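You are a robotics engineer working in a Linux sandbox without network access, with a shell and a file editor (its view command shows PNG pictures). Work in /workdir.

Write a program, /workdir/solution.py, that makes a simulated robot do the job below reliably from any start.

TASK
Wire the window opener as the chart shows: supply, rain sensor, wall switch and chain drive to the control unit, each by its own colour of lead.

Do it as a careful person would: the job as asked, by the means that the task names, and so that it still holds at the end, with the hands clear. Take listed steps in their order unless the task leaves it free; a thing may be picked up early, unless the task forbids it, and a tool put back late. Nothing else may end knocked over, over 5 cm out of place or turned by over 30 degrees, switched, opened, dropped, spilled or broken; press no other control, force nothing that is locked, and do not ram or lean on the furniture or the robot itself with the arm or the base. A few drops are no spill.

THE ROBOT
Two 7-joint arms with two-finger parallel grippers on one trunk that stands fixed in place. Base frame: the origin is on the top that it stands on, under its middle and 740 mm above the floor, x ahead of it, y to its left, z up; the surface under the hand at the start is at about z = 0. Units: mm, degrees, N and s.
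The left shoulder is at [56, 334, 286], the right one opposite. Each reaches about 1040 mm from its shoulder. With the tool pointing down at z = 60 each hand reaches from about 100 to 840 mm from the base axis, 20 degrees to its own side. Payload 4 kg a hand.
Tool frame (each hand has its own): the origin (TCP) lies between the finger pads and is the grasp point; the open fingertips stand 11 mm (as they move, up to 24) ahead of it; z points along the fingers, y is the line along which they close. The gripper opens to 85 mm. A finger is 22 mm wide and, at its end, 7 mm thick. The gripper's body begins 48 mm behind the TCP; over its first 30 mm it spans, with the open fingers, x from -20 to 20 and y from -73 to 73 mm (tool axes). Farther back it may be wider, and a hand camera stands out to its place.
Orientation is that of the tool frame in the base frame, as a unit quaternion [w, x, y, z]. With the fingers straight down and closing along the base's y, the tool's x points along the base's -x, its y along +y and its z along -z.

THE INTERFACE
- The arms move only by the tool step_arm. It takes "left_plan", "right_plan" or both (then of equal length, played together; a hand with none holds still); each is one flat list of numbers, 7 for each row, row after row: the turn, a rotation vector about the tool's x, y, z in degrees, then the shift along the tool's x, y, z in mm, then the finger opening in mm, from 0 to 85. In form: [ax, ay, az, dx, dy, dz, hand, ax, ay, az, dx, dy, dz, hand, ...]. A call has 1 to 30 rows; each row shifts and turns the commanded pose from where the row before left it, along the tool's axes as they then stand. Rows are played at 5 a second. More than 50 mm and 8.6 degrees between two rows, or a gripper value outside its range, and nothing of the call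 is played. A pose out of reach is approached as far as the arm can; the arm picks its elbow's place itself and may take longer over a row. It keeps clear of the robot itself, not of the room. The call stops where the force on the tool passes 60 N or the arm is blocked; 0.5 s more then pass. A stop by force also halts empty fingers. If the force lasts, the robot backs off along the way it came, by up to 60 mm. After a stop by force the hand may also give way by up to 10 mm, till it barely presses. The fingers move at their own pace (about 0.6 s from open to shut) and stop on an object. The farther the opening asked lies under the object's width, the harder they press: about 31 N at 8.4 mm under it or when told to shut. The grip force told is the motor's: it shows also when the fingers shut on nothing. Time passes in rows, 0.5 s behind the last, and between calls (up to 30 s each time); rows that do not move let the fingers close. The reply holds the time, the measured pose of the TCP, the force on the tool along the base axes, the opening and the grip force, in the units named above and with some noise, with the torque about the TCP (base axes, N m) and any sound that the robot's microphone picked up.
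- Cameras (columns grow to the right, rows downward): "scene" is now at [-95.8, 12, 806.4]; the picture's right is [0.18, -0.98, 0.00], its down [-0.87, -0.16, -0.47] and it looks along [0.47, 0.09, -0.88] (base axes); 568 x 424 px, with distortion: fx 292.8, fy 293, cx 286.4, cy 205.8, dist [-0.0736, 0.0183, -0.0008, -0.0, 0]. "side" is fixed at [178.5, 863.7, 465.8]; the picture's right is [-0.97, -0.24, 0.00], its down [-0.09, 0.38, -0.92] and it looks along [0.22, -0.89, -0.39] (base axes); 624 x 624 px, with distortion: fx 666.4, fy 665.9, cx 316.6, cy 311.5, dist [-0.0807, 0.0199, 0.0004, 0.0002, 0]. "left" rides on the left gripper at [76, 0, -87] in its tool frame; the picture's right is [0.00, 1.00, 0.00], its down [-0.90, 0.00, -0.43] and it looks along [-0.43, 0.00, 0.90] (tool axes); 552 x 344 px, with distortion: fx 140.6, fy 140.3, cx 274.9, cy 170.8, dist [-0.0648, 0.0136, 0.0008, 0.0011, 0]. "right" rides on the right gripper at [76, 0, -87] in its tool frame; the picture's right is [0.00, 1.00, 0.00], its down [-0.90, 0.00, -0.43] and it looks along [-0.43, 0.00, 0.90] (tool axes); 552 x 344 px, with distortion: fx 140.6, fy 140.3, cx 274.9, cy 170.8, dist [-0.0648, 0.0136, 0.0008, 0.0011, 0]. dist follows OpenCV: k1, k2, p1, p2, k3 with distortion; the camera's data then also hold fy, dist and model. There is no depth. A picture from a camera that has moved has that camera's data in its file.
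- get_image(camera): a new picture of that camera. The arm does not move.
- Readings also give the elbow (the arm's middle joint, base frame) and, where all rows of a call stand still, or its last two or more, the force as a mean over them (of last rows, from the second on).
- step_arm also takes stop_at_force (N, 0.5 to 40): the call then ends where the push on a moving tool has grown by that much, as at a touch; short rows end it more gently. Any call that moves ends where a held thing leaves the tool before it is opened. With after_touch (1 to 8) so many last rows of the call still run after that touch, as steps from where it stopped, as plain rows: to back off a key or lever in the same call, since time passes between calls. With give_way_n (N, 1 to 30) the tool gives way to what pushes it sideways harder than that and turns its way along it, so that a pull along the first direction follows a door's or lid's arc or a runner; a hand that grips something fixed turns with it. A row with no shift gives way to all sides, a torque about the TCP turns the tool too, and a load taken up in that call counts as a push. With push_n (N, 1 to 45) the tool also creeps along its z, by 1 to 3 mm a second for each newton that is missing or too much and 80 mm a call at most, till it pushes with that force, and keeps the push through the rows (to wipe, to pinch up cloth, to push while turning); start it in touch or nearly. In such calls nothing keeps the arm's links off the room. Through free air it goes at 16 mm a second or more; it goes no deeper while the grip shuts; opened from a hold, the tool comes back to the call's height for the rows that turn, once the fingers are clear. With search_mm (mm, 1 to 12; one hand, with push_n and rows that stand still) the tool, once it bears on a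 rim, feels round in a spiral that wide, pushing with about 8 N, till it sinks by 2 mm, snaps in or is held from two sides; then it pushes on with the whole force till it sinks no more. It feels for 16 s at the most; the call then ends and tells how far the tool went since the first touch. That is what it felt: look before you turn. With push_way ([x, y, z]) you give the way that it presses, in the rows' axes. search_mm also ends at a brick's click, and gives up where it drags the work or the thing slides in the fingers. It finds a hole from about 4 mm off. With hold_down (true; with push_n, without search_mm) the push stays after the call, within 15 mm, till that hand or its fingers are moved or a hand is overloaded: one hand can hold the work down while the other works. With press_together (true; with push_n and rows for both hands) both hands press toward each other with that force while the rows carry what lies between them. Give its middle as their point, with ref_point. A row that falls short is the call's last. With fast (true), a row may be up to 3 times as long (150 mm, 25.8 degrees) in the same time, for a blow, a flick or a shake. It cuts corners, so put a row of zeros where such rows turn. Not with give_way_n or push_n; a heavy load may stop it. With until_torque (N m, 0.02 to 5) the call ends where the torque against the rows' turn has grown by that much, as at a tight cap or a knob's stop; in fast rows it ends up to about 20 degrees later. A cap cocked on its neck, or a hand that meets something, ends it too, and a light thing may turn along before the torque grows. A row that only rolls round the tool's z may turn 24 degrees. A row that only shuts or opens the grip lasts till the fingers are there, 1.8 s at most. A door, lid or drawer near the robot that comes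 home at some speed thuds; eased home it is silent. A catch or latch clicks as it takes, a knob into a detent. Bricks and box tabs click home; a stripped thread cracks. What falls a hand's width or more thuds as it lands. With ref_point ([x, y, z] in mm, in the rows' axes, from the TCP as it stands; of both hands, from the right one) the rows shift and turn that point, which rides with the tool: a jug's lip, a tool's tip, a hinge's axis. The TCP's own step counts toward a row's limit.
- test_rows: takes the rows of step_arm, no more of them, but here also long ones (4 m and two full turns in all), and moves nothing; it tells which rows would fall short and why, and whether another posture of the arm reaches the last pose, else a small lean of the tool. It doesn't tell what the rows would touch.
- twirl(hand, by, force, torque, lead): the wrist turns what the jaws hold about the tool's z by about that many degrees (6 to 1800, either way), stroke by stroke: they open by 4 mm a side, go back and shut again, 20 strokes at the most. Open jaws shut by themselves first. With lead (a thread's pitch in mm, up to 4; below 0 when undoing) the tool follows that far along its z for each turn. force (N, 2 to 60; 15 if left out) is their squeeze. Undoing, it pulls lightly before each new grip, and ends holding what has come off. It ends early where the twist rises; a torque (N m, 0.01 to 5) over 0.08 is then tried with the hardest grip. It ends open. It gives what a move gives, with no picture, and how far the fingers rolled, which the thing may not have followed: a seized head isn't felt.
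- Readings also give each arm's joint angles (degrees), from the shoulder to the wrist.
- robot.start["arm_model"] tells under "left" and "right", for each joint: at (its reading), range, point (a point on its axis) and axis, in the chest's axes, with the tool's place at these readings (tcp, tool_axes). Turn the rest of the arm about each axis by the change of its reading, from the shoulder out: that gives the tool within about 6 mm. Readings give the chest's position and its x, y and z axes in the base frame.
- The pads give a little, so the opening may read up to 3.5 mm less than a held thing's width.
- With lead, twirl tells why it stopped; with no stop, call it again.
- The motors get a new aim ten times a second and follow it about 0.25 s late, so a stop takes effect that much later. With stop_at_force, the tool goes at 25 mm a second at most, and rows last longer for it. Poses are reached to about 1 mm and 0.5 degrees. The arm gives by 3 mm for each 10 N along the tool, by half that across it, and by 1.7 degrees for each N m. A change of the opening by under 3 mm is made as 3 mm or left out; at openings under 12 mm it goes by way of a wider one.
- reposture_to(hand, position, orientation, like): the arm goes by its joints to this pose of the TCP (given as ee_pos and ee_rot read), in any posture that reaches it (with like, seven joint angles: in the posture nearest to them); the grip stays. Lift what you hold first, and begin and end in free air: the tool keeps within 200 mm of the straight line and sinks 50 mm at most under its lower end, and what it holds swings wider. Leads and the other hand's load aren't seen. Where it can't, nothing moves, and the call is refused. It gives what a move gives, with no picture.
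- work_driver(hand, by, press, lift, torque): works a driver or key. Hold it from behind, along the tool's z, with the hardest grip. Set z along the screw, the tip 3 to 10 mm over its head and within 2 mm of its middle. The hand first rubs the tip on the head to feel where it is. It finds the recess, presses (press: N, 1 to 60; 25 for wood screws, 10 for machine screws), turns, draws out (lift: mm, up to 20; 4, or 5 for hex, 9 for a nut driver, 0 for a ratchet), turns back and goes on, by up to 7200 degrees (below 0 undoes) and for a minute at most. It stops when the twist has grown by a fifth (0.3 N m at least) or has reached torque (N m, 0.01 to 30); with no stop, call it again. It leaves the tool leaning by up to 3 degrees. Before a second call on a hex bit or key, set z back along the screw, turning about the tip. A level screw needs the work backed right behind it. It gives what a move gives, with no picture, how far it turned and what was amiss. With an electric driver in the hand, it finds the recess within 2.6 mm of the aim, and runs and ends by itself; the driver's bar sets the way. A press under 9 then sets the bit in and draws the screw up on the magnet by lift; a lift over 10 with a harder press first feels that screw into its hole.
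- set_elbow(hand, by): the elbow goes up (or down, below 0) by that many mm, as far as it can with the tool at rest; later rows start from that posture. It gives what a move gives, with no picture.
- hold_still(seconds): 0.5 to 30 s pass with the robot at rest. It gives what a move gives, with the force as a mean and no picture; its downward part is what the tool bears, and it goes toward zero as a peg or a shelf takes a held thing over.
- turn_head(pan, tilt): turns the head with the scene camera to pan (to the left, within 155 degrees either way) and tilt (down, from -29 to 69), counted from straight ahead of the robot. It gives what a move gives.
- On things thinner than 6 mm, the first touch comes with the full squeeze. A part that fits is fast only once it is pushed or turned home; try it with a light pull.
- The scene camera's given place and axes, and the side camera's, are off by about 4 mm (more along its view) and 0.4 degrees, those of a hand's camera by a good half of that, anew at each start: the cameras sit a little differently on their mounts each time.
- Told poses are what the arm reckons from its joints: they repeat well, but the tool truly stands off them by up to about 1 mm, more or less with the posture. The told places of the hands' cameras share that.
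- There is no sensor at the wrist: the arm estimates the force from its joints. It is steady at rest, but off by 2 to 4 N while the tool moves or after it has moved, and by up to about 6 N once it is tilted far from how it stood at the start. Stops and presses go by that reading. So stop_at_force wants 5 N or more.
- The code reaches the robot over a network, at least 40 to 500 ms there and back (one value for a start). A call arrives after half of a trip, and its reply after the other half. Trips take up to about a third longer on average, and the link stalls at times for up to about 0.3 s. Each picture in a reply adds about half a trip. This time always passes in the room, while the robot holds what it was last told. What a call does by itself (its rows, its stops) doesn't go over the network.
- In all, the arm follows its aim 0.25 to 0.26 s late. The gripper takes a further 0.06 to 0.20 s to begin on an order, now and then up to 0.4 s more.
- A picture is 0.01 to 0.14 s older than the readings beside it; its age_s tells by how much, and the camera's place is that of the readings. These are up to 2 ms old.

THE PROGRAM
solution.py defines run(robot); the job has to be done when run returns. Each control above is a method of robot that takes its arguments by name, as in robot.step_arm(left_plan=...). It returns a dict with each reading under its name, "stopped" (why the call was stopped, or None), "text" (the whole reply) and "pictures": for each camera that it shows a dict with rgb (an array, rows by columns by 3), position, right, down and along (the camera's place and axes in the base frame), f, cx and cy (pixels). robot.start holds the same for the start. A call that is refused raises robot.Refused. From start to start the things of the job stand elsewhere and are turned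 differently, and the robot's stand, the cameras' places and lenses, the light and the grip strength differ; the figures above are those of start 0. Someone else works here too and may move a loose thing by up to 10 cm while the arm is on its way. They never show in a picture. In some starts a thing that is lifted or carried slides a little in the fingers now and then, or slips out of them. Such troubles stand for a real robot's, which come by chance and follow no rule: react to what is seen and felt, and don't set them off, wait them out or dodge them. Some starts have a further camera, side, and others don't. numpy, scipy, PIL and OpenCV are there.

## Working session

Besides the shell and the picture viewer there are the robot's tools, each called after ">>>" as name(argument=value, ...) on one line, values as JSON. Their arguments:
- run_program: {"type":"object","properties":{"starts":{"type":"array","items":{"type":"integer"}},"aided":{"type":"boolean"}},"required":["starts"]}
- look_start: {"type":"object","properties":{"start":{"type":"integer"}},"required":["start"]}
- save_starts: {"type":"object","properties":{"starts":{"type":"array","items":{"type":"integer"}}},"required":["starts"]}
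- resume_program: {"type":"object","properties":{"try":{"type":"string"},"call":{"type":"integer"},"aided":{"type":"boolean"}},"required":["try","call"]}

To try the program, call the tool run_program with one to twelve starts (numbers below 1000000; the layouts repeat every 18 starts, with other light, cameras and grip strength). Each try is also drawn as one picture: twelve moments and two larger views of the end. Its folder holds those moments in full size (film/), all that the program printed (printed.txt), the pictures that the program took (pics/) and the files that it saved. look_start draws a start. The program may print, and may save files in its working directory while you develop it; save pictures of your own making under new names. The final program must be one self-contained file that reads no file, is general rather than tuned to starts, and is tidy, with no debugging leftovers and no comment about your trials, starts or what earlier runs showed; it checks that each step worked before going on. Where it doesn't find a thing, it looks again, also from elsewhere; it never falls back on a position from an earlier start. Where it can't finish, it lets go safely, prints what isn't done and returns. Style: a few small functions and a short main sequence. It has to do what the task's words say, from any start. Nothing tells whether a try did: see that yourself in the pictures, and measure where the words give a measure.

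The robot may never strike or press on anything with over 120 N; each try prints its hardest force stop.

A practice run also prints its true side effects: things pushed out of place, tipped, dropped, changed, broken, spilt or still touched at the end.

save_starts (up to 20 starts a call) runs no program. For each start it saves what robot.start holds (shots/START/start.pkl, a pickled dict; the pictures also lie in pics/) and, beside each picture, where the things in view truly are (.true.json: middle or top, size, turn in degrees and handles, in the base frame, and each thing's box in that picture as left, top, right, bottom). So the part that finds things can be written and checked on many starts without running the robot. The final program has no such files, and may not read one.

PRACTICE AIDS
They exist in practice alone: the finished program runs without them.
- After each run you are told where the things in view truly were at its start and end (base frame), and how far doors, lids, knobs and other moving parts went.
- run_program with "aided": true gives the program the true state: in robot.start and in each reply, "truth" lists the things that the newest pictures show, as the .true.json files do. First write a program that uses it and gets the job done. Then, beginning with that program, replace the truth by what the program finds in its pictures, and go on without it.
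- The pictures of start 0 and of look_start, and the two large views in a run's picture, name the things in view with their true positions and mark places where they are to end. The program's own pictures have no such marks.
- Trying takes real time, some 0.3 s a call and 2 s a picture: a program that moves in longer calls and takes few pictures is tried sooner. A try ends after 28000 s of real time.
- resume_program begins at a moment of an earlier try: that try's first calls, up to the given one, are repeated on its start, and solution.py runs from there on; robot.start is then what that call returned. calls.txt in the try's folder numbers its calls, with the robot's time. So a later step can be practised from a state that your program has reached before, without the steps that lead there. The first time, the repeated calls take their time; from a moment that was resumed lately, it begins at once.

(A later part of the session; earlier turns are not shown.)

```bash
cd /workdir; cat dev/main.py
```

```text
"""Wires the window opener: each device to the control unit, by the lead that the chart gives it.

Lengths are in mm, angles in degrees. A place is (x, y, yaw) on the table. A pose is
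(x, y, z, yaw, roll, tilt) of a hand: at zero angles its fingers point down and its camera is ahead.
"""
from collections import Counter, namedtuple
from functools import cache
from itertools import product

import cv2
import numpy as np
from scipy.optimize import least_squares
from scipy.spatial.transform import Rotation

# The devices are screwed down in one row. Its frame has the origin under the middle of the control
# unit's socket face, x into that face and y to the left. A box is its low and its high corner.
DEVICES = [((0, 245, 0), (105, 325, 73)),       # supply
           ((0, 140, 0), (76, 200, 72)),        # rain sensor
           ((0, -96, 0), (120, 96, 92)),        # control unit
           ((0, -198, 0), (66, -132, 74)),      # wall switch
           ((0, -418, 0), (42, -236, 69))]      # chain drive
CHAIN = ((0, -395, 0), (42, -350, 115))
CHART = ((150, -210, 0), (300, 210, 410))
MAST = ((-70, -55, 0), (75, 55, 250))           # in the base frame
PLUG = ((-14, -7.5, -7.5), (14, 7.5, 7.5))      # its body; the pin points along x

Socket = namedtuple('Socket', 'name colour y pin')
SOCKETS = [Socket('supply', 'red', 285, 10), Socket('POWER', 'red', 72, 10),
           Socket('rain sensor', 'blue', 170, 14), Socket('RAIN', 'blue', 24, 14),
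           Socket('wall switch', 'yellow', -165, 14), Socket('SWITCH', 'yellow', -24, 14),
           Socket('chain drive', 'black', -270, 10), Socket('MOTOR', 'black', -72, 10)]
SOCKET_Z, LYING_Z, TRAVEL_Z, CLEAR_Z = 38, 7.5, 135, 250
FINGERTIP, WRIST = 24, 310                      # ahead of and behind the TCP
GIVE = .5                                       # mm that the arm yields for each newton of a push

# A hold on a plug: how far ahead of its middle, the hand's angles to it, the fingers' opening
# beforehand, and how far ahead of the TCP the plug's axis lies.
Grip = namedtuple('Grip', 'along flip roll tilt opening depth')
Plug = namedtuple('Plug', 'place match')
Way = namedtuple('Way', 'arm grip onward')      # onward: the grip at the socket, if it can go there at once


class Setback(Exception):
    """A step that didn't work and can be tried anew."""


class Halt(Exception):
    """Something that ends the job."""


# ---------------------------------------------------------------- geometry

def grid(*axes):
    return np.stack(np.meshgrid(*axes, indexing='ij'), -1).reshape(-1, len(axes)).astype(float)


def filling(box, counts=(2, 2, 2), inset=0):
    return grid(*[np.linspace(low + inset, high - inset, n) for low, high, n in zip(*box, counts)])


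def wrap(angle):
    return (angle + 180) % 360 - 180


def placed(places, points):
    """Takes points from the frame of a place, or of many places, to the base frame."""
    x, y, yaw = np.moveaxis(np.asarray(places, float)[..., None], -2, 0)
    u, v, z = np.reshape(points, (-1, 3)).T
    c, s = np.cos(np.radians(yaw)), np.sin(np.radians(yaw))
    return np.stack([x + c * u - s * v, y + s * u + c * v, z + 0 * x], -1)


def within(place, points):
    """Takes points from the base frame to the frame of a place."""
    return placed((0, 0, -place[2]), np.subtract(points, (place[0], place[1], 0)))


def place_from(frame, place):
    return np.r_[placed(frame, (place[0], place[1], 0))[0, :2], place[2] + frame[2]]


def seated_box(socket):
    return (-42, socket.y - 7.5, SOCKET_Z - 7.5), (0, socket.y + 7.5, SOCKET_Z + 7.5)


def axes(pose):
    return Rotation.from_euler('ZXY', (pose[3], pose[4], -pose[5]), degrees=True).as_matrix() * (1, -1, -1)


def at_height(pose, z):
    return np.r_[pose[:2], z, pose[3:]]


def outline(pose, opening):
    """Points on the outside of the gripper."""
    h = opening / 2
    tiers = [(11, h + 7, FINGERTIP), (11, h + 8, -10), (20, h + 14, -18), (14, h + 33, -22),
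             (14, h / 2 + 52, -43), (20, 30, -48), (14, 70, -65), (40, 40, -80)]
    corners = np.linspace(tiers[:-1], tiers[1:], 4).reshape(-1, 1, 3)
    return pose[:3] + (corners * grid([-1, 0, 1], np.linspace(-1, 1, 9), [1])).reshape(-1, 3) @ axes(pose).T


def holding(grip, place, z):
    """The hand's pose when the plug that it holds is at this place and height."""
    pose = np.r_[placed(place, (grip.along, 0, z))[0], place[2] + grip.flip, grip.roll, grip.tilt]
    pose[:3] -= grip.depth * axes(pose)[:, 2]
    return pose


def low_grip(along, flip, roll, tilt, opening):
    """The grip on a lying plug that has the fingertips just clear of the table."""
    x, y, z = np.abs(axes((0, 0, 0, 0, roll, tilt))[2])
    tips = 1 + 11 * x + (opening / 2 + 7) * y
    return Grip(along, flip, roll, tilt, opening, FINGERTIP + (tips - LYING_Z) / z)


def ranked_grips():
    """Grips with their costs: on the plug, on the cable behind it and, last, askew on either."""
    rolls, tilts = (0, 8, -8, 16, -16, 20, -20, 24, -24, 28, -28), (12, 22, 32, 0, -12, -22, -32)
    grips = [low_grip(*choice) for choice in (
        *product((-4, -8, 0, 8, 16, -16, -26), (0, 180), rolls, tilts, (24, 21)),
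        *product((-38, -50), (0, 180), [0], (12, 0, -12), [24]),
        *product((0, -22, -38, -50), (45, -45, 135, -135), (0, 8, -8), tilts, [38]))]
    return [(abs(g.along + 4) / 4 + abs(g.flip) / 60 + abs(g.roll) / 2.5 + abs(g.tilt - (-12 if abs(g.flip) > 90 else 12)) / 6
             + abs(g.opening - 24) / 2 + max(g.depth - 24, 0) + 8 * (g.along < -30) + 8 * bool(g.flip % 180), g)
            for g in grips if g.depth + abs(g.roll) / 8 < (30 if g.along > -20 else 25 if g.along > -30 else 22)]


def entries(along, opening, clutter):
    """Where the open fingers may come down to slide along a plug to their grip, with costs, the best first."""
    return sorted((clutter(at, opening) + abs(at - along) / 15 + (at < along), at) for at in (along, *range(-52, 45, 8)))


def apart(place, points):
    return np.linalg.norm(np.reshape(points, (-1, 2)) - place[:2], axis=1)


def snagged(place, along, snags):
    return sum(apart(placed(place, (along, 0, 0))[0], snags) < 9)


def intrusion(place, points, radius):
    return radius - apart(place, points).min(initial=radius)


# ---------------------------------------------------------------- seeing

def ramp(value, low, high):
    return np.clip((value - low) / (high - low), 0, 1).astype(np.float32)


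class View:
    """A picture and its camera; mount corrects the camera's place and axes."""

    def __init__(self, picture, mount=np.zeros(6)):
        self.picture, self.mount = picture, mount
        self.rgb = np.asarray(picture['rgb'], np.float32)

    def project(self, points):
        p = self.picture
        local = (points - p['position']) @ np.stack([p['right'], p['down'], p['along']], 1) - self.mount[:3]
        local = local @ Rotation.from_rotvec(self.mount[3:], degrees=True).as_matrix()
        x, y = np.moveaxis(np.clip(local[..., :2] / np.maximum(local[..., 2:], 1), -4, 4), -1, 0)
        k1, k2, p1, p2, k3 = p['dist']
        r = x * x + y * y
        gain = 1 + r * (k1 + r * (k2 + r * k3))
        return np.stack([p['cx'] + p['f'] * (x * gain + 2 * p1 * x * y + p2 * (r + 2 * x * x)),
                         p['cy'] + p['fy'] * (y * gain + 2 * p2 * x * y + p1 * (r + 2 * y * y))], -1)

    def sample(self, image, points):
        return cv2.remap(image, self.project(points).astype(np.float32), None, cv2.INTER_LINEAR)

    def blank(self, image, points):
        """Clears the part of an image that a convex thing covers."""
        hull = cv2.convexHull(np.rint(self.project(points)).astype(np.int32))
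        cv2.fillConvexPoly(image, hull, 0)
        cv2.polylines(image, [hull], True, 0, 2)

    def uncovered(self, things):
        """An image of where the picture is not taken up by any of these convex things."""
        image = np.ones(self.rgb.shape[:2], np.float32)
        for points in things:
            points = points[(points - self.picture['position']) @ self.picture['along'] > 10]
            if len(points):
                self.blank(image, points)
        return image

    def colours(self, table):
        """Red, green, blue and brightness, relative to the table's at the given points."""
        seen = self.sample(self.rgb, table[None])[0]
        seen = seen[seen.sum(1) >= np.median(seen.sum(1)[seen.sum(1) > 0])]
        relative = self.rgb / np.median(seen, 0)
        return *np.moveaxis(relative, -1, 0), relative.max(-1) + .02


def score(view, parts, places):
    """How well a model matches at each place. Its parts are (image, points, weight)."""
    return np.concatenate([
        sum(weight * view.sample(image, placed(some, points)).mean(1) for image, points, weight in parts)
        for some in np.array_split(places, 1 + len(places) // 10000)])


def refine(view, parts, place, step):
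    for scale in (1, 1, .5, .25, .12):
        places = place + grid(*[range(-2, 3)] * 3) * step * scale
        scores = score(view, parts, places)
        place = places[scores.argmax()]
    return place, scores.max()


def find_row(view):
    """The place of the row of devices, told by their colours and edges, or None."""
    r, g, b, bright = view.colours(grid(range(150, 500, 10), range(-250, 250, 10), [0]))
    dark = 1 - ramp(bright, .3, .6)
    blue = ramp((np.maximum(g, b) - r) / bright, .25, .5) * (1 - dark)
    table = (1 - ramp(np.abs(b - r) / bright, .06, .18)) * (1 - dark)
    grey = (1 - table) * (1 - dark) * (1 - blue)
    supply, sensor, *others = [filling(box, (3, 3, 2), 4) for box in DEVICES]
    parts = [(dark, supply, 1), (blue, sensor, 1), (grey, np.vstack(others), 1),
             (table, grid([-12, -60], range(-400, 330, 45), [0]), 1)]
    places = grid(range(250, 800, 25), range(-350, 350, 25), range(-120, 121, 8))
    fits = [refine(view, parts, place, (8, 8, 2)) for place in places[np.argsort(-score(view, parts, places))[:8]]]
    row, quality = max(fits, key=lambda fit: fit[1])
    slopes = np.gradient(cv2.GaussianBlur(np.log(view.rgb + 20), (0, 0), 1), axis=(0, 1))
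    rims = np.vstack([filling(((x0, y0, top), (x1, y1, top)), counts)
                      for (x0, y0, _), (x1, y1, top) in DEVICES for counts in ((2, 14, 1), (10, 2, 1))])
    parts.append((np.sqrt(np.hypot(*slopes).mean(-1)), rims, 20))
    return refine(view, parts, row, (4, 4, .8))[0] if quality > 2.8 else None


def dark_dots(view):
    """The pixels of small dark spots that have a brighter ring all round."""
    grey = cv2.GaussianBlur(np.log(view.rgb.mean(-1) + 20), (0, 0), .8)
    ring = cv2.circle(np.zeros((11, 11), np.uint8), (5, 5), 5, 1)
    depth = cv2.erode(grey, ring) - grey
    alone = depth > .6 * (cv2.dilate(grey, ring) - grey)
    dots = []
    for y, x in np.argwhere(alone & (depth > .07) & (depth == cv2.dilate(depth, np.ones((5, 5))))):
        patch = cv2.getRectSubPix(grey, (7, 7), (float(x), float(y)))
        m = cv2.moments(np.maximum(grey[y, x] + .6 * depth[y, x] - patch, 0))
        dots.append((x - 3 + m['m10'] / m['m00'], y - 3 + m['m01'] / m['m00']))
    return np.array(dots or [(0, 0)])


def fit_sockets(views, row):
    """Fits the row's place and a hand camera's mount to the holes; also counts the holes that fit."""
    holes = [(0, socket.y, SOCKET_Z) for socket in SOCKETS]
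    dots = [dark_dots(view) for view in views]

    def misses(place, mount):
        out = []
        for view, seen in zip(views, dots):
            view.mount = mount
            pixels = view.project(placed(place, holes))
            out.append(pixels - seen[np.linalg.norm(pixels[..., None, :] - seen, axis=-1).argmin(-1)])
        return np.concatenate(out, -2)

    places = row + grid(range(-24, 25, 3), range(-24, 25, 3), [-1, 0, 1])
    fit = np.r_[places[np.exp(-(misses(places, np.zeros(6)) ** 2).sum(-1) / 60).sum(-1).argmax()], np.zeros(6)]
    for gate in (12, 3, 1.2):
        near = np.linalg.norm(misses(fit[:3], fit[3:]), axis=-1) < gate
        fit = least_squares(lambda x: np.r_[misses(x[:3], x[3:])[near].ravel(), .1 * x[3:6], x[6:]],
                            fit, loss='soft_l1', f_scale=.5).x
    return fit[:3], fit[3:], near.sum()


def lead_maps(view, row):
    """For each colour of lead, an image of how much of each pixel it covers."""
    table = placed(row, grid(range(-320, 0, 4), range(-400, 400, 4), [0]))
    work = np.vstack([table, placed(row, grid([-22, -14], range(-290, 310, 3), [SOCKET_Z]))])
    r, g, b, bright = view.colours(table)
    ground = np.minimum(cv2.morphologyEx(bright, cv2.MORPH_CLOSE, np.ones((31, 31))), 1)
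    tints = {'red': r - g, 'blue': b - g, 'yellow': np.minimum(r, g) - b}
    tints['black'] = (ground - bright) * (1 - ramp(np.maximum.reduce(list(tints.values())) / ground, .05, .2))
    maps = {}
    for colour, tint in tints.items():
        tint = cv2.GaussianBlur(tint / np.maximum(ground, .4), (0, 0), .6)
        if colour == 'black':
            maps[colour] = ramp(tint, .3, .72)
        else:
            maps[colour] = ramp(tint / max(view.sample(tint, work[None]).max(), .3), .2, .75)
    return maps


class Overhead(View):
    """The table in front of the row as from straight above, in the row's frame and at 1 mm a pixel.

    It holds what all its views agree on, so that cables in the air drop out, while a part that is
    covered in one view is filled in from the others.
    """
    TABLE = grid(range(-420, 0), range(-480, 480), [LYING_Z])

    def __init__(self):
        self.seen, self.possible = {}, {}

    def project(self, points):
        return (points - self.TABLE[0])[..., 1::-1]

    def add(self, view, row, seated, hands):
        maps = lead_maps(view, row)
        coloured = maps['red'] + maps['blue'] + maps['yellow']
        points = placed(row, self.TABLE).reshape(420, -1, 3)
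        rays = view.picture['position'] - points
        steep = ramp(rays[..., 2] / np.linalg.norm(rays, axis=-1), .55, .6)
        for colour, image in maps.items():
            boxes = DEVICES + [CHAIN] + [seated_box(socket) for socket in seated if socket.colour == colour]
            uncovered = view.uncovered([placed(row, filling(box, inset=-3)) for box in boxes] + [filling(MAST)] + hands)
            crossed = np.clip(2 * (coloured - image * (colour != 'black')), 0, 1)
            bridged = np.minimum(cv2.morphologyEx(image, cv2.MORPH_CLOSE, np.ones((7, 7))), crossed)
            seen = steep * view.sample(uncovered * np.maximum(image, bridged), points)
            absent = steep * view.sample(uncovered * (1 - np.maximum(image, cv2.dilate(crossed, np.ones((5, 5))))), points)
            self.seen[colour] = np.maximum(self.seen.get(colour, 0), seen)
            self.possible[colour] = np.minimum(self.possible.get(colour, 1), 1 - absent)

    def lead(self, colour):
        return np.minimum(self.seen[colour], self.possible[colour])

    def things(self):
        """An image of all the leads. Shadows are dark too, so of the black one only its darkest parts and its plugs count."""
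< truncated lines 321-554 >
..., place):
        return holding(grip, place_from(arm.row, place), LYING_Z)

    def at_socket(self, arm, grip, socket, short=0):
        """The hand's pose with the held plug's body so far short of the socket's face."""
        return holding(grip, place_from(arm.row, (PLUG[0][0] - short, socket.y, 0)), SOCKET_Z)

    def socket_grip(self, arm, grip, socket):
        """The grip, rolled about the pin so that it can push the plug home, or None."""
        if -8 <= grip.along <= 0 and abs(grip.roll) <= 20 and grip.opening < 30:
            for rolled in (grip._replace(roll=roll) for roll in (0, 12, -12, 24, -24) if abs(roll - grip.roll) <= 32):
                if (self.fits(arm, self.at_socket(arm, rolled, socket), 26)
                        and arm.reaches(self.at_socket(arm, rolled, socket, 40))):
                    return rolled

    def plan(self, arms, place, socket, clutter=lambda along, opening: 0):
        """The way to take a lying plug, if possible one that goes straight on to the socket, or None."""
        stretch = {arm: .004 * arm.reach(self.at_socket(arm, PLAIN_GRIP, socket))[0] for arm in arms}
        hindrance = {(along, opening): entries(along, opening, clutter)[0][0] + .2 * clutter(along, opening)
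                     + 4 * snagged(place, along, self.snags)
                     for along, opening in {(grip.along, grip.opening) for _, grip in self.grips}}
        options = [(cost + stretch[arm] + hindrance[grip.along, grip.opening], arm, grip)
                   for arm, (cost, grip) in product(arms, self.grips)]
        fallback, limit = None, np.inf
        for cost, arm, grip in sorted(options, key=lambda option: option[0]):
            if cost < limit and self.fits(arm, self.on_table(arm, grip, place), grip.opening):
                way = Way(arm, grip, self.socket_grip(arm, grip, socket))
                if way.onward:
                    return way
                fallback, limit = fallback or way, min(limit, cost + 7 + 4 * self.moved[socket])
        return fallback

    def free_spot(self, arm, grip, origin, near, socket):
        """The pose that lays the held plug down near a place, where it is easy to take to its socket."""
        spots = near + np.vstack([grid(range(-210, 121, 15), range(-180, 181, 15), [-near[2] * turn]) for turn in (0, .3, .6, 1)])
        spots = spots[(-270 < spots[:, 0]) & (spots[:, 0] < -62)]
        things = self.sight.things() - .5 * self.sight.seen[socket.colour] * (socket.colour != 'black')
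        crowding = score(self.sight, [(things, grid(range(-28, 29, 4), range(-28, 29, 4), [0]), 1)], spots)
        others = [plug.place[:2] for plugs in self.plugs.values() for plug in plugs if apart(plug.place, origin[:2]) > 12]
        crossing = [12 * intrusion(spot, others, 52) + 4 * sum(intrusion(point, others, 28) for point in tail)
                    for spot, tail in zip(spots, placed(spots, grid(range(-100, -39, 20), [0], [0])))]
        backward = np.maximum(-within(near, spots)[:, 0], 0)
        costs = (np.linalg.norm((spots - near) * (1, 1, .7), axis=1) + backward + 1500 * crowding + crossing
                 + np.maximum(spots[:, 0] + 90, 0))
        for spot, roll in product(spots[np.argsort(costs)], (0, grip.roll)):
            pose = self.on_table(arm, grip._replace(roll=roll), spot)
            if self.fits(arm, pose, 40) and any(self.fits(other, self.on_table(other, PLAIN_GRIP, spot), 36)
                                                and self.socket_grip(other, PLAIN_GRIP, socket) for other in self.arms):
                return pose
        return self.on_table(arm, grip, (min(near[0], -110), near[1], near[2]))

    def scan(self, colour):
        """Looks for plugs all over the table with the hands' cameras."""
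        sight = Overhead()
        for arm in self.arms:
            for pose in (arm.hovering(x, y, 170) for x, y in product((-130, -290), range(-300, 301, 150))):
                if self.fits(arm, pose, arm.opening):
                    self.note(sight, arm.look_from(pose), arm.row)
            arm.park()
        return sight.plugs(colour)

    def inspect(self, arm, grip, place, colour):
        """Looks at a plug from above and, till it shows plainly, from the sides; returns its place and its clutter."""
        yaw = place[2] + grip.flip
        above = arm.hovering(*placed((*place[:2], yaw), (-35, 0, TRAVEL_Z))[0], yaw, np.clip(grip.tilt, -12, 12))
        sight, things, plugs = Overhead(), None, []
        for pose in (above, *(arm.hovering(place[0] - 70, place[1] + side, 150) for side in (125, -125))):
            if things is None or self.fits(arm, pose, arm.opening):
                self.note(sight, arm.look_from(pose), arm.row)
                things = sight.things() if things is None else things
                plugs = [plug for plug in sight.plugs(colour, place, (60, 60)) if apart(plug.place, place[:2]) < 32]
                if plugs and plugs[0].match > 1.2:
                    break
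        if not plugs:
            self.phantoms.append(place[:2])
            raise Setback('the plug is not where it was seen')
        return plugs[0].place, sight.clutter(things, plugs[0].place, list(self.snags))

    def straddle(self, arm, grip, place, entry):
        """Brings the open fingers down at the entry and from there along a lying plug to the grip."""
        pose = self.on_table(arm, grip._replace(along=entry), place)
        arm.opening = grip.opening
        arm.settle(at_height(pose, TRAVEL_Z - 15))
        arm.settle(at_height(pose, pose[2] + 40), 15)
        if not arm.move(pose, 2, stop_at_force=8):
            arm.shift((0, 0, 1.5))
        if arm.pose[2] - pose[2] > 6:
            raise Setback('the fingers came down on something')
        if entry != grip.along:
            arm.move(at_height(self.on_table(arm, grip, place), arm.pose[2]), 3, stop_at_force=10)

    def pick(self, arm, grip, place, clutter, flatten):
        """Takes a lying plug, if asked pressed flat on the table, and lifts it; returns the grip as it turned out.

        A plug that has a cable across its nose is drawn back from under it first.
        """
        entry = next(at for _, at in entries(grip.along, grip.opening, clutter) if at == grip.along
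                     or not grip.flip % 180 and self.fits(arm, self.on_table(arm, grip._replace(along=at), place), grip.opening))
        covered = entry <= grip.along <= 0 and max(clutter(14, 21), clutter(grip.along, 21) * (entry < grip.along)) > 7
        self.snags += list(placed(place, grid([entry, grip.along], [0], [0]))[:, :2])
        self.phantoms.clear()
        self.straddle(arm, grip, place, entry)
        if flatten:
            arm.shift((0, 0, 5))
            arm.fingers(13)
            arm.shift((0, 0, -18), 1.5, stop_at_force=26)
        arm.fingers(0)
        drawn = self.on_table(arm, grip._replace(along=grip.along - 35), place)
        grip = grip._replace(depth=(LYING_Z - arm.pose[2]) / axes(arm.pose)[2, 2])
        if covered and self.fits(arm, drawn, 20):
            arm.move(at_height(drawn, arm.pose[2] + 6), 5, stop_at_force=10)
        if arm.gap < 1.5 or not arm.shift((0, 0, 55), 8, stop_at_force=12) or arm.gap < 1.5:
            raise Setback('the plug did not come up with the hand')
        del self.snags[-2:]
        return grip._replace(flip=180 * (abs(grip.flip) > 90))

    def lay(self, arm, pose):
        if arm.move(at_height(pose, pose[2] + 40), 12, stop_at_force=12):
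            arm.move(pose, 3, stop_at_force=8)
        else:
            arm.move(at_height(arm.pose, pose[2]), 3, stop_at_force=8)
        arm.fingers(38 if self.fits(arm, arm.pose, 38) else 24)

    def press(self, arm, home, rest):
        """Pushes on, square and yielding sideways, till the plug snaps home or will go no farther; returns the push."""
        ahead = arm.way((1, 0, 0))
        for _ in range(14):
            load = (rest - arm.force) @ ahead
            if arm.snapped or arm.gap < 1.5 or load > 46 or (arm.pose - home)[:3] @ ahead > 4:
                break
            sideways = np.clip(.15 * (arm.force - rest + load * ahead), -1, 1)
            arm.move(np.r_[arm.pose[:3] + 4 * ahead + sideways, home[3:]], 1)
        arm.shift(-GIVE * max(load, 0) * ahead, 3)
        return load

    def press_from_behind(self, arm, grip, socket):
        """Takes a plug that sticks in its socket behind its shoulder and presses it home; returns the push."""
        grip = grip._replace(along=-25)
        arm.fingers(22)
        arm.move(self.at_socket(arm, grip, socket, 8), 5, stop_at_force=10)
        arm.fingers(0)
        return self.press(arm, self.at_socket(arm, grip, socket), arm.force)

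    def insert(self, arm, grip, socket):
        """Carries the held plug to its socket and pushes it in till it snaps home."""
        ready, home = self.at_socket(arm, grip, socket, socket.pin + 5), self.at_socket(arm, grip, socket)
        before = self.at_socket(arm, grip, socket, socket.pin + 25)
        if not (arm.move(at_height(before, before[2] + 25), 12, stop_at_force=15) and arm.move(before, 10) and arm.holds_plug()):
            raise Setback('the plug slipped or its lead caught')
        ahead, rest = arm.way((1, 0, 0)), arm.force
        arm.settle(ready, 10)
        arm.shift((socket.pin + 8) * ahead, 1, stop_at_force=12)
        if not arm.snapped and (home - arm.pose)[:3] @ ahead > socket.pin / 2 + 3:
            arm.play([[0] * 6 + [0]] * 5, push_n=14, search_mm=6, push_way=(ahead @ axes(arm.pose)).tolist())
        if arm.snapped or arm.sank or (home - arm.pose)[:3] @ ahead < socket.pin - 1:
            self.press(arm, home, rest)
            if not arm.snapped and (home - arm.pose)[:3] @ ahead < 3:
                self.press_from_behind(arm, grip, socket)
        if not arm.snapped:
            arm.shift(-(socket.pin + 20) * ahead, 3)
            raise Setback('the plug did not snap in')

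    def release(self, arm):
        """Lets go of a seated plug and backs away along its cable."""
        arm.fingers(24)
        arm.shift(arm.way((-36, 0, 0)), 6, stop_at_force=10)

    def handle(self, way, seen, socket):
        """Takes a plug to its socket or, if that can't be done from where it lies, to a better spot."""
        arm = way.arm
        place, clutter = self.inspect(arm, way.grip, seen, socket.colour)
        way = self.plan([arm], place, socket, clutter)
        if not way:
            self.snags.append(place[:2])
            raise Setback('the hand cannot get at the plug')
        grip = self.pick(arm, way.grip, place, clutter, flatten=way.onward and socket in self.refused)
        if not (way.onward and arm.holds_plug()):
            self.moved[socket] += 1
            return self.lay(arm, self.free_spot(arm, grip, seen, place, socket))
        grip, arm.snapped = grip._replace(roll=way.onward.roll), False
        try:
            self.insert(arm, grip, socket)
        except Setback:
            if not arm.snapped:
                self.refused.add(socket)
                if arm.gap > 1.5:
                    self.lay(arm, self.free_spot(arm, grip, seen, np.array([-110, socket.y, 0]), socket))
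                raise
        self.seated.add(socket)
        self.release(arm)

    def choose(self, sockets):
        """The next plug of a lead, its socket and the way to take it.

        The plug nearer the row goes first, and to the socket farther from its mate, so that the mate isn't dragged under it.
        """
        def real(plugs):
            return [plug for plug in plugs if not any(apart(plug.place, self.phantoms) < 15)][:len(sockets)]

        plugs, options = real(self.plugs[sockets[0].colour]) or real(self.scan(sockets[0].colour)), []
        for (place, match), mate in zip(plugs, plugs[::-1]):
            socket = max(sockets, key=lambda socket: abs(socket.y - mate.place[1]))
            if way := self.plan(self.arms, place, socket):
                rank = sum(apart(place, self.snags) < 30) // 4, match < .8, not way.onward, -place[0]
                options.append((rank, way, place, socket))
            else:
                self.phantoms.append(place[:2])
        if not options:
            raise Setback('no loose plug was found within reach')
        return min(options, key=lambda option: option[0])[1:]

    def advance(self, sockets):
        """One step with a lead, after which the hand is clear."""
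        way, place, socket = self.choose(sockets)
        try:
            self.handle(way, place, socket)
        finally:
            way.arm.park()

    def recheck(self, socket):
        """Presses a seated plug once more; the socket is open again if nothing there bears the push."""
        self.seated.remove(socket)
        for arm in self.arms:
            if grip := self.socket_grip(arm, PLAIN_GRIP, socket):
                arm.snapped = False
                arm.move(at_height(self.at_socket(arm, grip, socket, 29), TRAVEL_Z))
                if self.press_from_behind(arm, grip, socket) > 30 or arm.snapped:
                    self.seated.add(socket)
                self.release(arm)
                return arm.park()

    def open_sockets(self):
        """Takes stock. All plugs are pressed anew if one was heard to pop out.

        A socket is also open again if it looks empty and a plug too many lies about.
        """
        if any(arm.popped for arm in self.arms):
            for socket in list(self.seated):
                self.recheck(socket)
            for arm in self.arms:
                arm.popped = False
        view, self.sight = self.look(), Overhead()
        self.note(self.sight, view, self.row)
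        self.plugs = {colour: self.sight.plugs(colour) for colour in self.sight.seen}
        for socket in list(self.seated):
            count = sum(plug.match > .8 for plug in self.plugs[socket.colour]) + sum(s.colour == socket.colour for s in self.seated)
            if count > 2 and looks_empty(view, self.row, socket):
                self.seated.remove(socket)
        return [socket for socket in SOCKETS if socket not in self.seated]


PLAIN_GRIP = low_grip(-4, 0, 0, 12, 24)


def wire(bench):
    tries = Counter()
    while todo := [socket for socket in bench.open_sockets() if tries[socket.colour] < 24]:
        colour = min(todo, key=lambda socket: tries[socket.colour] // 12).colour
        tries[colour] += 1
        try:
            bench.advance([socket for socket in todo if socket.colour == colour])
        except Setback as setback:
            print(f'{colour} lead: {setback}')


def run(robot):
    bench = Bench(robot)
    try:
        bench.locate_row()
        bench.clear_view()
        bench.arms = [arm for arm in bench.arms if bench.survey(arm)]
        wire(bench)
    except (Halt, robot.Refused) as trouble:
        print(f'stopped: {trouble}')
    for socket in SOCKETS:
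        if socket not in bench.seated:
            print(f'not done: the {socket.colour} lead is not plugged into {socket.name}')
```

```bash
cd /workdir; ls runs | tail -20; cat dev/hook.py; cat dev/e1.py; cat dev/exp.sh dev/build.sh
```

```text
013_start7
013_start8
013_start9
014_start0
014_start1
014_start10
014_start12
014_start14
014_start15
014_start3
014_start4
014_start5
014_start6
014_start8
014_start9
015_start15
016_start15
017_start10
018_start10
019_start12


# ======== practice-only logging
import traceback as _tb
np.set_printoptions(precision=1, suppress=True, linewidth=220)
_st = {'n': 0, 'truth': [], 'bench': None}
_print = print
def _say(s):
    with open('log.txt', 'a') as f: f.write(s + '\n')
def print(s): _say(s); _print(s)
def _fmt(v):
    if isinstance(v, Arm): return v.name
    if isinstance(v, Socket): return v.name
    if isinstance(v, Plug): return '%s q%.2f' % v
    if isinstance(v, Grip): return 'G(%g,%g,r%g,t%g,o%g,d%.1f)' % v
    if isinstance(v, (tuple, list)): return '(' + ','.join(_fmt(x) for x in v) + ')'
    if isinstance(v, dict): return '{' + ','.join(k + ':' + _fmt(x) for k, x in v.items()) + '}'
    if isinstance(v, np.ndarray): return str(v) if v.size < 10 else '.'
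    if isinstance(v, (int, float, str, np.number, np.bool_)) or v is None: return str(v)
    return '.'
def _trace(owner, name):
    f = getattr(owner, name) if owner else globals()[name]
    def g(*a, **k):
        out = f(*a, **k)
        if name == 'inspect': _say('# clutter ' + ' '.join(f'{al}:{out[1](al, 24):.0f}/{out[1](al, 21):.0f}' for al in (16, 8, 0, -4, -8, -16, -26, -38, -50)))
        if name == 'straddle': _say('# entry %s' % a[4])
        _say(' '.join(f'# {name} {_fmt(a[1:] if owner else a)} -> {_fmt(out)}'.split()).replace('[ ', '['))
        return out
    setattr(owner, name, g) if owner else globals().__setitem__(name, g)
for _n in ('plan', 'free_spot', 'inspect', 'pick', 'open_sockets', 'insert', 'scan', 'press', 'straddle', 'recheck'):
    if hasattr(Bench, _n): _trace(Bench, _n)
_trace(Overhead, 'plugs')
for _n in ('find_row', 'fit_sockets'):
    if _n in globals(): _trace(None, _n)
class _Proxy:
    def __init__(s, r): s._r = r; s.start = r.start; s.Refused = r.Refused
    def __getattr__(s, name):
        f = getattr(s._r, name)
        def g(**k):
            if _st['n'] > 620: raise SystemError('practice cap')
            r = f(**k); _st['n'] += 1
            h = k.get('hand') or next((x[:-5] for x in k if x.endswith('_plan')), None)
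            line = f"  {_st['n']} t{r.get('t', 0):.0f} {name[:5]}"
            if h:
                w, x, y, z = r[h + '_ee_rot']
                e = Rotation.from_matrix(Rotation.from_quat((x, y, z, w)).as_matrix() * (1, -1, -1)).as_euler('ZXY', degrees=True) * (1, 1, -1)
                line += f" {h[0]} n{len(k.get(h + '_plan', [])) // 7} {np.r_[r[h + '_ee_pos'], e]} F{np.array(r[h + '_ft_force']).round().astype(int)} g{r[h + '_finger_gap']}"
                if name != 'step_arm' or r[h + '_ee_pos'][2] > 400: line += f" j{np.array(r[h + '_joint angles']).round().astype(int)}"
                P = [t['centre'] for t in r.get('truth', []) if 'plug' in t['name']]
                if P and r[h + '_finger_gap'] < 22:
                    L = (np.array(P) - r[h + '_ee_pos']) @ Rotation.from_quat((x, y, z, w)).as_matrix()
                    line += ' in' + str(L[np.linalg.norm(L - (0, 0, 20), axis=1).argmin()])
                line += ' ' + ','.join(f'{a}' for a in k if not a.endswith('_plan') and a not in ('hand', 'position', 'orientation', 'like'))
                ex = [l for l in r['text'].split('\n') if not l.startswith(('left_', 'right_', 'chest', 'head', 't:', 'left joints', 'right joints'))]
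                if ex: line += ' ' + ' / '.join(l.split('; the commanded')[0].replace('the force on the tool changed by as much as was asked', 'force').replace(' hand)', ')') for l in ex)
            else:
                line += ' ' + str(k.get('camera', ''))
                if 'truth' in r and k.get('camera') == 'scene': line += ' ' + ' '.join(t['name'][:3] + str([round(c) for c in t['centre']]) for t in r['truth'] if 'plug' in t['name'])
            _say(' '.join(line.split()).replace('[ ', '['))
            return r
        return g
_wire = wire
def wire(b):
    for t in b.robot.start.get('truth', []) if b.robot.start['t'] > 5 else []:
        for s in SOCKETS:
            if t['name'] == s.colour + ' plug' and np.linalg.norm(within(b.arms[0].row, t['centre'])[0] - (-14, s.y, 38)) < 5: b.seated.add(s)
    _wire(b)
_run = run
def run(robot):
    try: _run(_Proxy(robot))
    except Exception: print(_tb.format_exc()[-600:])
def exp(robot):
    b = Bench(robot); b.row = np.array([440., 15, 0])
    for arm in b.hands:
        arm.row = np.array([439.7, 15.2, 0]); arm.home = arm.pose.copy(); arm.opening = 30
    b.seated = set(SOCKETS)
    arm = b.hands[1]
    for s, by in ((SOCKETS[5], 5), (SOCKETS[7], 30)):
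        b.seated.remove(s); g = b.socket_grip(arm, PLAIN_GRIP, s); b.seated.add(s)
        arm.opening = 24
        arm.move(at_height(b.at_socket(arm, g, s), TRAVEL_Z)); arm.settle(b.at_socket(arm, g, s), 8); arm.fingers(0)
        for _ in range(25):
            arm.shift((-3, 0, 0), 1)
            if arm.popped: break
        arm.move(b.at_socket(arm, g, s, by), 3); arm.popped = False
        arm.park()
    arm.popped = True
    wire(b)
    print(str(len(b.seated)))
#!/bin/bash
cd /workdir/dev; (cat main.py; sed '/^_wire = wire/,$d' hook.py; cat $1; printf '\ndef run(robot):\n    try: exp(_Proxy(robot))\n    except Exception: print(_tb.format_exc()[-600:])\n') > ../solution.py
#!/bin/bash
cd /workdir/dev; cat main.py hook.py > ../solution.py; python3 -c "
import sys; sys.path.insert(0,'/workdir'); import solution"
```

```bash
cd /workdir; sed -n 296,560p dev/main.py
```

```text
    def project(self, points):
        return (points - self.TABLE[0])[..., 1::-1]

    def add(self, view, row, seated, hands):
        maps = lead_maps(view, row)
        coloured = maps['red'] + maps['blue'] + maps['yellow']
        points = placed(row, self.TABLE).reshape(420, -1, 3)
        rays = view.picture['position'] - points
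        steep = ramp(rays[..., 2] / np.linalg.norm(rays, axis=-1), .55, .6)
        for colour, image in maps.items():
            boxes = DEVICES + [CHAIN] + [seated_box(socket) for socket in seated if socket.colour == colour]
            uncovered = view.uncovered([placed(row, filling(box, inset=-3)) for box in boxes] + [filling(MAST)] + hands)
            crossed = np.clip(2 * (coloured - image * (colour != 'black')), 0, 1)
            bridged = np.minimum(cv2.morphologyEx(image, cv2.MORPH_CLOSE, np.ones((7, 7))), crossed)
            seen = steep * view.sample(uncovered * np.maximum(image, bridged), points)
            absent = steep * view.sample(uncovered * (1 - np.maximum(image, cv2.dilate(crossed, np.ones((5, 5))))), points)
            self.seen[colour] = np.maximum(self.seen.get(colour, 0), seen)
            self.possible[colour] = np.minimum(self.possible.get(colour, 1), 1 - absent)

    def lead(self, colour):
        return np.minimum(self.seen[colour], self.possible[colour])

    def things(self):
        """An image of all the leads. Shadows are dark too, so of the black one only its darkest parts and its plugs count."""
        free = 1 - ramp(self.seen['black'], .6, .9)
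        for plug in self.plugs('black'):
            if plug.match > .85:
                self.blank(free, placed(plug.place, filling(PLUG)))
        return 1 - free + self.seen['red'] + self.seen['blue'] + self.seen['yellow']

    def clutter(self, things, place, snags):
        """A measure of what is in the way of the open fingers beside a plug: these things and earlier snags."""
        self.blank(things, placed(place, filling(PLUG, inset=-2)))

        @cache
        def measure(along, opening):
            sides = opening / 2 + np.arange(-1, 11, 1.5)
            seen = self.sample(things, placed(place, grid(np.arange(-14, 14.5, 2) + along, np.r_[sides, -sides], [0]))[None])
            return 14 * ramp(np.percentile(seen, 97), .2, .5) + 20 * seen.mean() + 2 * snagged(place, along, snags)

        return measure

    def plugs(self, colour, middle=(-190, 0), span=(190, 440)):
        """Up to two plugs of a colour that lie on a part of the table."""
        image = self.lead(colour)
        spots = grid(*[np.arange(m - s, m + s, 4) for m, s in zip(middle, span)], [0])
        body, tail = filling(PLUG, (8, 5, 1), 1.5), grid(range(-30, -14, 3), [0], [0])
        beside = np.vstack([grid([-10, -3, 4, 11], [-12, 12], [0]), grid([-21, -28], [-9, 9], [0])])
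        parts = [(image, body, 1), (image, tail, .4), (image, grid([18, 22], [-6, 0, 6], [0]), -.5), (image, beside, -.5)]
        found = []
        for _ in range(2):
            spots = spots[self.sample(image, spots[:, None] + grid([-4, 4], [-4, 4], [0])).mean(1) > .3]
            if not len(spots):
                break
            places = (spots[:, None] + grid([0], [0], range(0, 360, 20))).reshape(-1, 3)
            place, match = max((refine(self, parts, place, (1.5, 1.5, 5)) for place in places[np.argsort(-score(self, parts, places))[:8]]),
                               key=lambda fit: fit[1])
            if match > .6:
                found.append(Plug(np.r_[place[:2], wrap(place[2])], match))
            self.blank(image, placed(place, np.vstack([filling(PLUG, inset=-1), tail])))
        return found


def looks_empty(view, row, socket):
    """Whether a socket has no plug of its colour standing out from it."""
    parts = [(lead_maps(view, row)[socket.colour], grid(range(-44, -14, 4), [socket.y], [SOCKET_Z]), 1)]
    return score(view, parts, np.array([place_from(row, (0, y, 0)) for y in range(-8, 9, 2)])).max() < .25


# ---------------------------------------------------------------- moving

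class Arm:
    """One arm: its latest readings, its moves and its own measure of where the row is."""

    def __init__(self, robot, name):
        self.robot, self.name = robot, name
        self.shoulder = np.add(robot.start['arm_model'][name]['point'][1], robot.start['chest position'])
        self.row, self.mount, self.home = None, np.zeros(6), None
        self.snapped = self.popped = False
        self.read(robot.start)
        self.opening = min(85, self.gap)

    def read(self, reply):
        w, x, y, z = reply[self.name + '_ee_rot']
        turn = Rotation.from_matrix(Rotation.from_quat((x, y, z, w)).as_matrix() * (1, -1, -1))
        self.pose = np.r_[reply[self.name + '_ee_pos'], turn.as_euler('ZXY', degrees=True) * (1, 1, -1)]
        self.force, self.gap = np.array(reply[self.name + '_ft_force']), reply[self.name + '_finger_gap']
        self.joints = np.array(reply[self.name + '_joint angles'])
        self.snapped |= 'snap' in reply['text']
        self.popped |= 'pop' in reply['text']
        self.sank = 'it sank' in reply['text']
        return not reply['stopped']

    def play(self, rows, **options):
        """Plays rows; tells whether they ran to their end."""
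        return all(self.read(self.robot.step_arm(**{self.name + '_plan': np.ravel(rows[i:i + 30]).tolist()}, **options))
                   for i in range(0, len(rows), 30))

    def reach(self, pose):
        """The wrist's distance from the shoulder and its bearing from there."""
        line = pose[:3] - WRIST * axes(pose)[:, 2] - self.shoulder
        return np.linalg.norm(line), np.degrees(np.arctan2(line[1], line[0]))

    def reaches(self, pose):
        distance, bearing = self.reach(pose)
        return 272 < distance < 705 and abs(wrap(pose[3] - bearing)) < 150

    def unwound(self, pose):
        """The same pose, with the yaw counted so that the wrist's roll stays within its range."""
        bearing = self.reach(pose)[1]
        return np.r_[pose[:3], bearing + wrap(pose[3] - bearing), pose[4:]]

    def rows(self, start, end, step):
        count = 1 + int(max(np.linalg.norm((end - start)[:3]) / step, np.linalg.norm((end - start)[3:]) / 7))
        poses = np.linspace(start, end, count + 1)
        return [[*Rotation.from_matrix(axes(a).T @ axes(b)).as_rotvec(degrees=True), *(b - a)[:3] @ axes(a), self.opening]
                for a, b in zip(poses, poses[1:])]

    def shift(self, by, step=40, **options):
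        return self.play(self.rows(self.pose, self.pose + np.r_[by, 0, 0, 0], step), **options)

    def move(self, pose, step=40, **options):
        return self.play(self.rows(self.unwound(self.pose), self.unwound(pose), step), **options)

    def pause(self):
        self.play([[0] * 6 + [self.opening]])

    def settle(self, pose, step=40):
        """Moves to a pose and trims the hand onto it."""
        for _ in range(3):
            self.move(pose, step)
            self.pause()
            error = np.abs(np.r_[pose[:3] - self.pose[:3], wrap(pose[3:] - self.pose[3:])]).max()
            if error < .8:
                return
        if error > 2.5:
            raise Setback('the hand did not get to its pose')

    def fingers(self, opening):
        self.opening = opening
        self.play([[0] * 6 + [opening]] * 2)

    def holds_plug(self):
        return 13 < self.gap < 17.5

    def rise(self):
        """Lifts the empty hand clear. If a lead catches on a finger, the hand gives it slack, opens wider and tries anew."""
        for force, aside in zip((8, 8, 8, 10, 14, 20, 28), (0, 0, 25, -50, 50, -50, 25)):
            if self.pose[2] > CLEAR_Z or self.shift((0, 0, CLEAR_Z - self.pose[2]), 8, stop_at_force=force):
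                return
            self.shift(self.way((-16, aside, -10)), 6, stop_at_force=10)
            self.fingers(min(85, self.opening + 32))
        raise Halt('a lead is caught on the hand')

    def park(self):
        """Lets go and goes to its home above and beside the work, with the elbow up and the wrist mid-range."""
        if self.opening == 0:
            self.fingers(24)
        self.rise()
        self.opening = 30
        self.move(self.home)
        if abs(self.joints[2]) > 45 or self.joints[1] < -20 or abs(self.joints[6]) > 60:
            self.reposture()

    def reposture(self):
        x, y, z, w = Rotation.from_matrix(axes(self.home)).as_quat()
        try:
            self.read(self.robot.reposture_to(hand=self.name, position=self.home[:3].tolist(), orientation=[w, x, y, z],
                                              like=[-np.sign(self.shoulder[1]) * self.home[3], 12, 0, 75, 0, 95, 0]))
        except self.robot.Refused:
            self.move(self.home)

    def way(self, vector):
        """Takes a direction from the row's frame to the base frame."""
        return placed((0, 0, self.row[2]), vector)[0]

    def hovering(self, x, y, z, yaw=0, tilt=0):
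        """The pose at these coordinates of the row's frame."""
        return np.r_[placed(self.row, (x, y, z))[0], self.row[2] + yaw, 0, tilt]

    def look_from(self, pose):
        self.move(pose)
        self.pause()
        return View(self.robot.get_image(camera=self.name)['pictures'][self.name], self.mount)


# ---------------------------------------------------------------- the job

class Bench:
    """The row of devices, the arms that can work at it and the sockets that have their plugs."""

    def __init__(self, robot):
        self.robot, self.row, self.sight, self.plugs = robot, None, None, {}
        self.hands = self.arms = [Arm(robot, 'left'), Arm(robot, 'right')]
        self.grips, self.seated, self.refused, self.moved = ranked_grips(), set(), set(), Counter()
        self.snags, self.phantoms = [], []      # where a grip failed, and where a closer look found no plug

    def look(self):
        return View(self.robot.get_image(camera='scene')['pictures']['scene'])

    def locate_row(self):
        self.row = find_row(View(self.robot.start['pictures']['scene']))
        for pan, tilt in product((0, 25, -25), (58, 45)):
            if self.row is None:
                self.robot.turn_head(pan=pan, tilt=tilt)
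                self.row = find_row(self.look())
        if self.row is None:
            raise Halt('the devices were not found')
        self.arms = [arm for arm in self.hands if within(self.row, arm.shoulder)[0, 0] < 0]

    def clear_view(self):
        """Takes both hands home, turns the head to the work and finds the row in that view."""
        for arm in self.hands:
            outward = np.sign(arm.shoulder[1])
            homes = [np.r_[placed((*arm.shoulder[:2], yaw), (380, 0, 430))[0], yaw, 0, 0] for yaw in (22 * outward, -22 * outward)]
            arm.home = next((home for home in homes if within(self.row, home[:3])[0, 0] < CHART[0][0]), homes[0])
            arm.opening = 30
            arm.shift((0, 0, max(0, 380 - arm.pose[2])))
            arm.shift(arm.home[:3] - arm.pose[:3])
            if arm in self.arms:
                arm.reposture()
        x, y, _ = placed(self.row, (-120, 0, 0))[0]
        self.robot.turn_head(pan=float(np.degrees(np.arctan2(y, x + 100))), tilt=60)
        row = find_row(self.look())
        self.row = self.row if row is None else row

    def survey(self, arm):
        """Measures the row with a hand's camera, from opposite sides so that its mount's error shows."""
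        views, arm.row = [], self.row
        for x, z in ((-105, 70), (-125, 55)):
            for turn, y in product((80, -80), (140, 0, -140)):
                pose = np.r_[placed(self.row, (x, np.sign(turn) * y - 20, z))[0], self.row[2] + turn, 0, 15]
                if arm.reaches(pose):
                    if arm.pose[2] > TRAVEL_Z:
                        arm.move(at_height(pose, TRAVEL_Z))
                    views.append(arm.look_from(pose))
            row, mount, holes = fit_sockets(views, self.row) if views else (None, None, 0)
            if holes >= 10:
                arm.row, arm.mount = row, mount
                break
        arm.park()
        return holes >= 10

    def note(self, sight, view, row):
        sight.add(view, row, self.seated, [outline(arm.pose, arm.opening) for arm in self.hands])

    def fits(self, arm, pose, opening):
        """Whether the arm reaches a pose and can come down to it with room round the gripper."""
        if not arm.reaches(pose):
            return False
        points, fixed = outline(pose, opening), [*DEVICES, CHAIN, CHART, *map(seated_box, self.seated)]
        for boxes, local in ((fixed, within(arm.row, points)), ([MAST], points)):
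            low, high = np.moveaxis(boxes, 1, 0)[:, :, None]
            if np.all((local < high + 2) & (local > (low - 2) * (1, 1, 0) - (0, 0, 99)), -1).any():
                return False
        return True

    def on_table(self, arm, grip, place):
        return holding(grip, place_from(arm.row, place), LYING_Z)

    def at_socket(self, arm, grip, socket, short=0):
        """The hand's pose with the held plug's body so far short of the socket's face."""
        return holding(grip, place_from(arm.row, (PLUG[0][0] - short, socket.y, 0)), SOCKET_Z)

    def socket_grip(self, arm, grip, socket):
```

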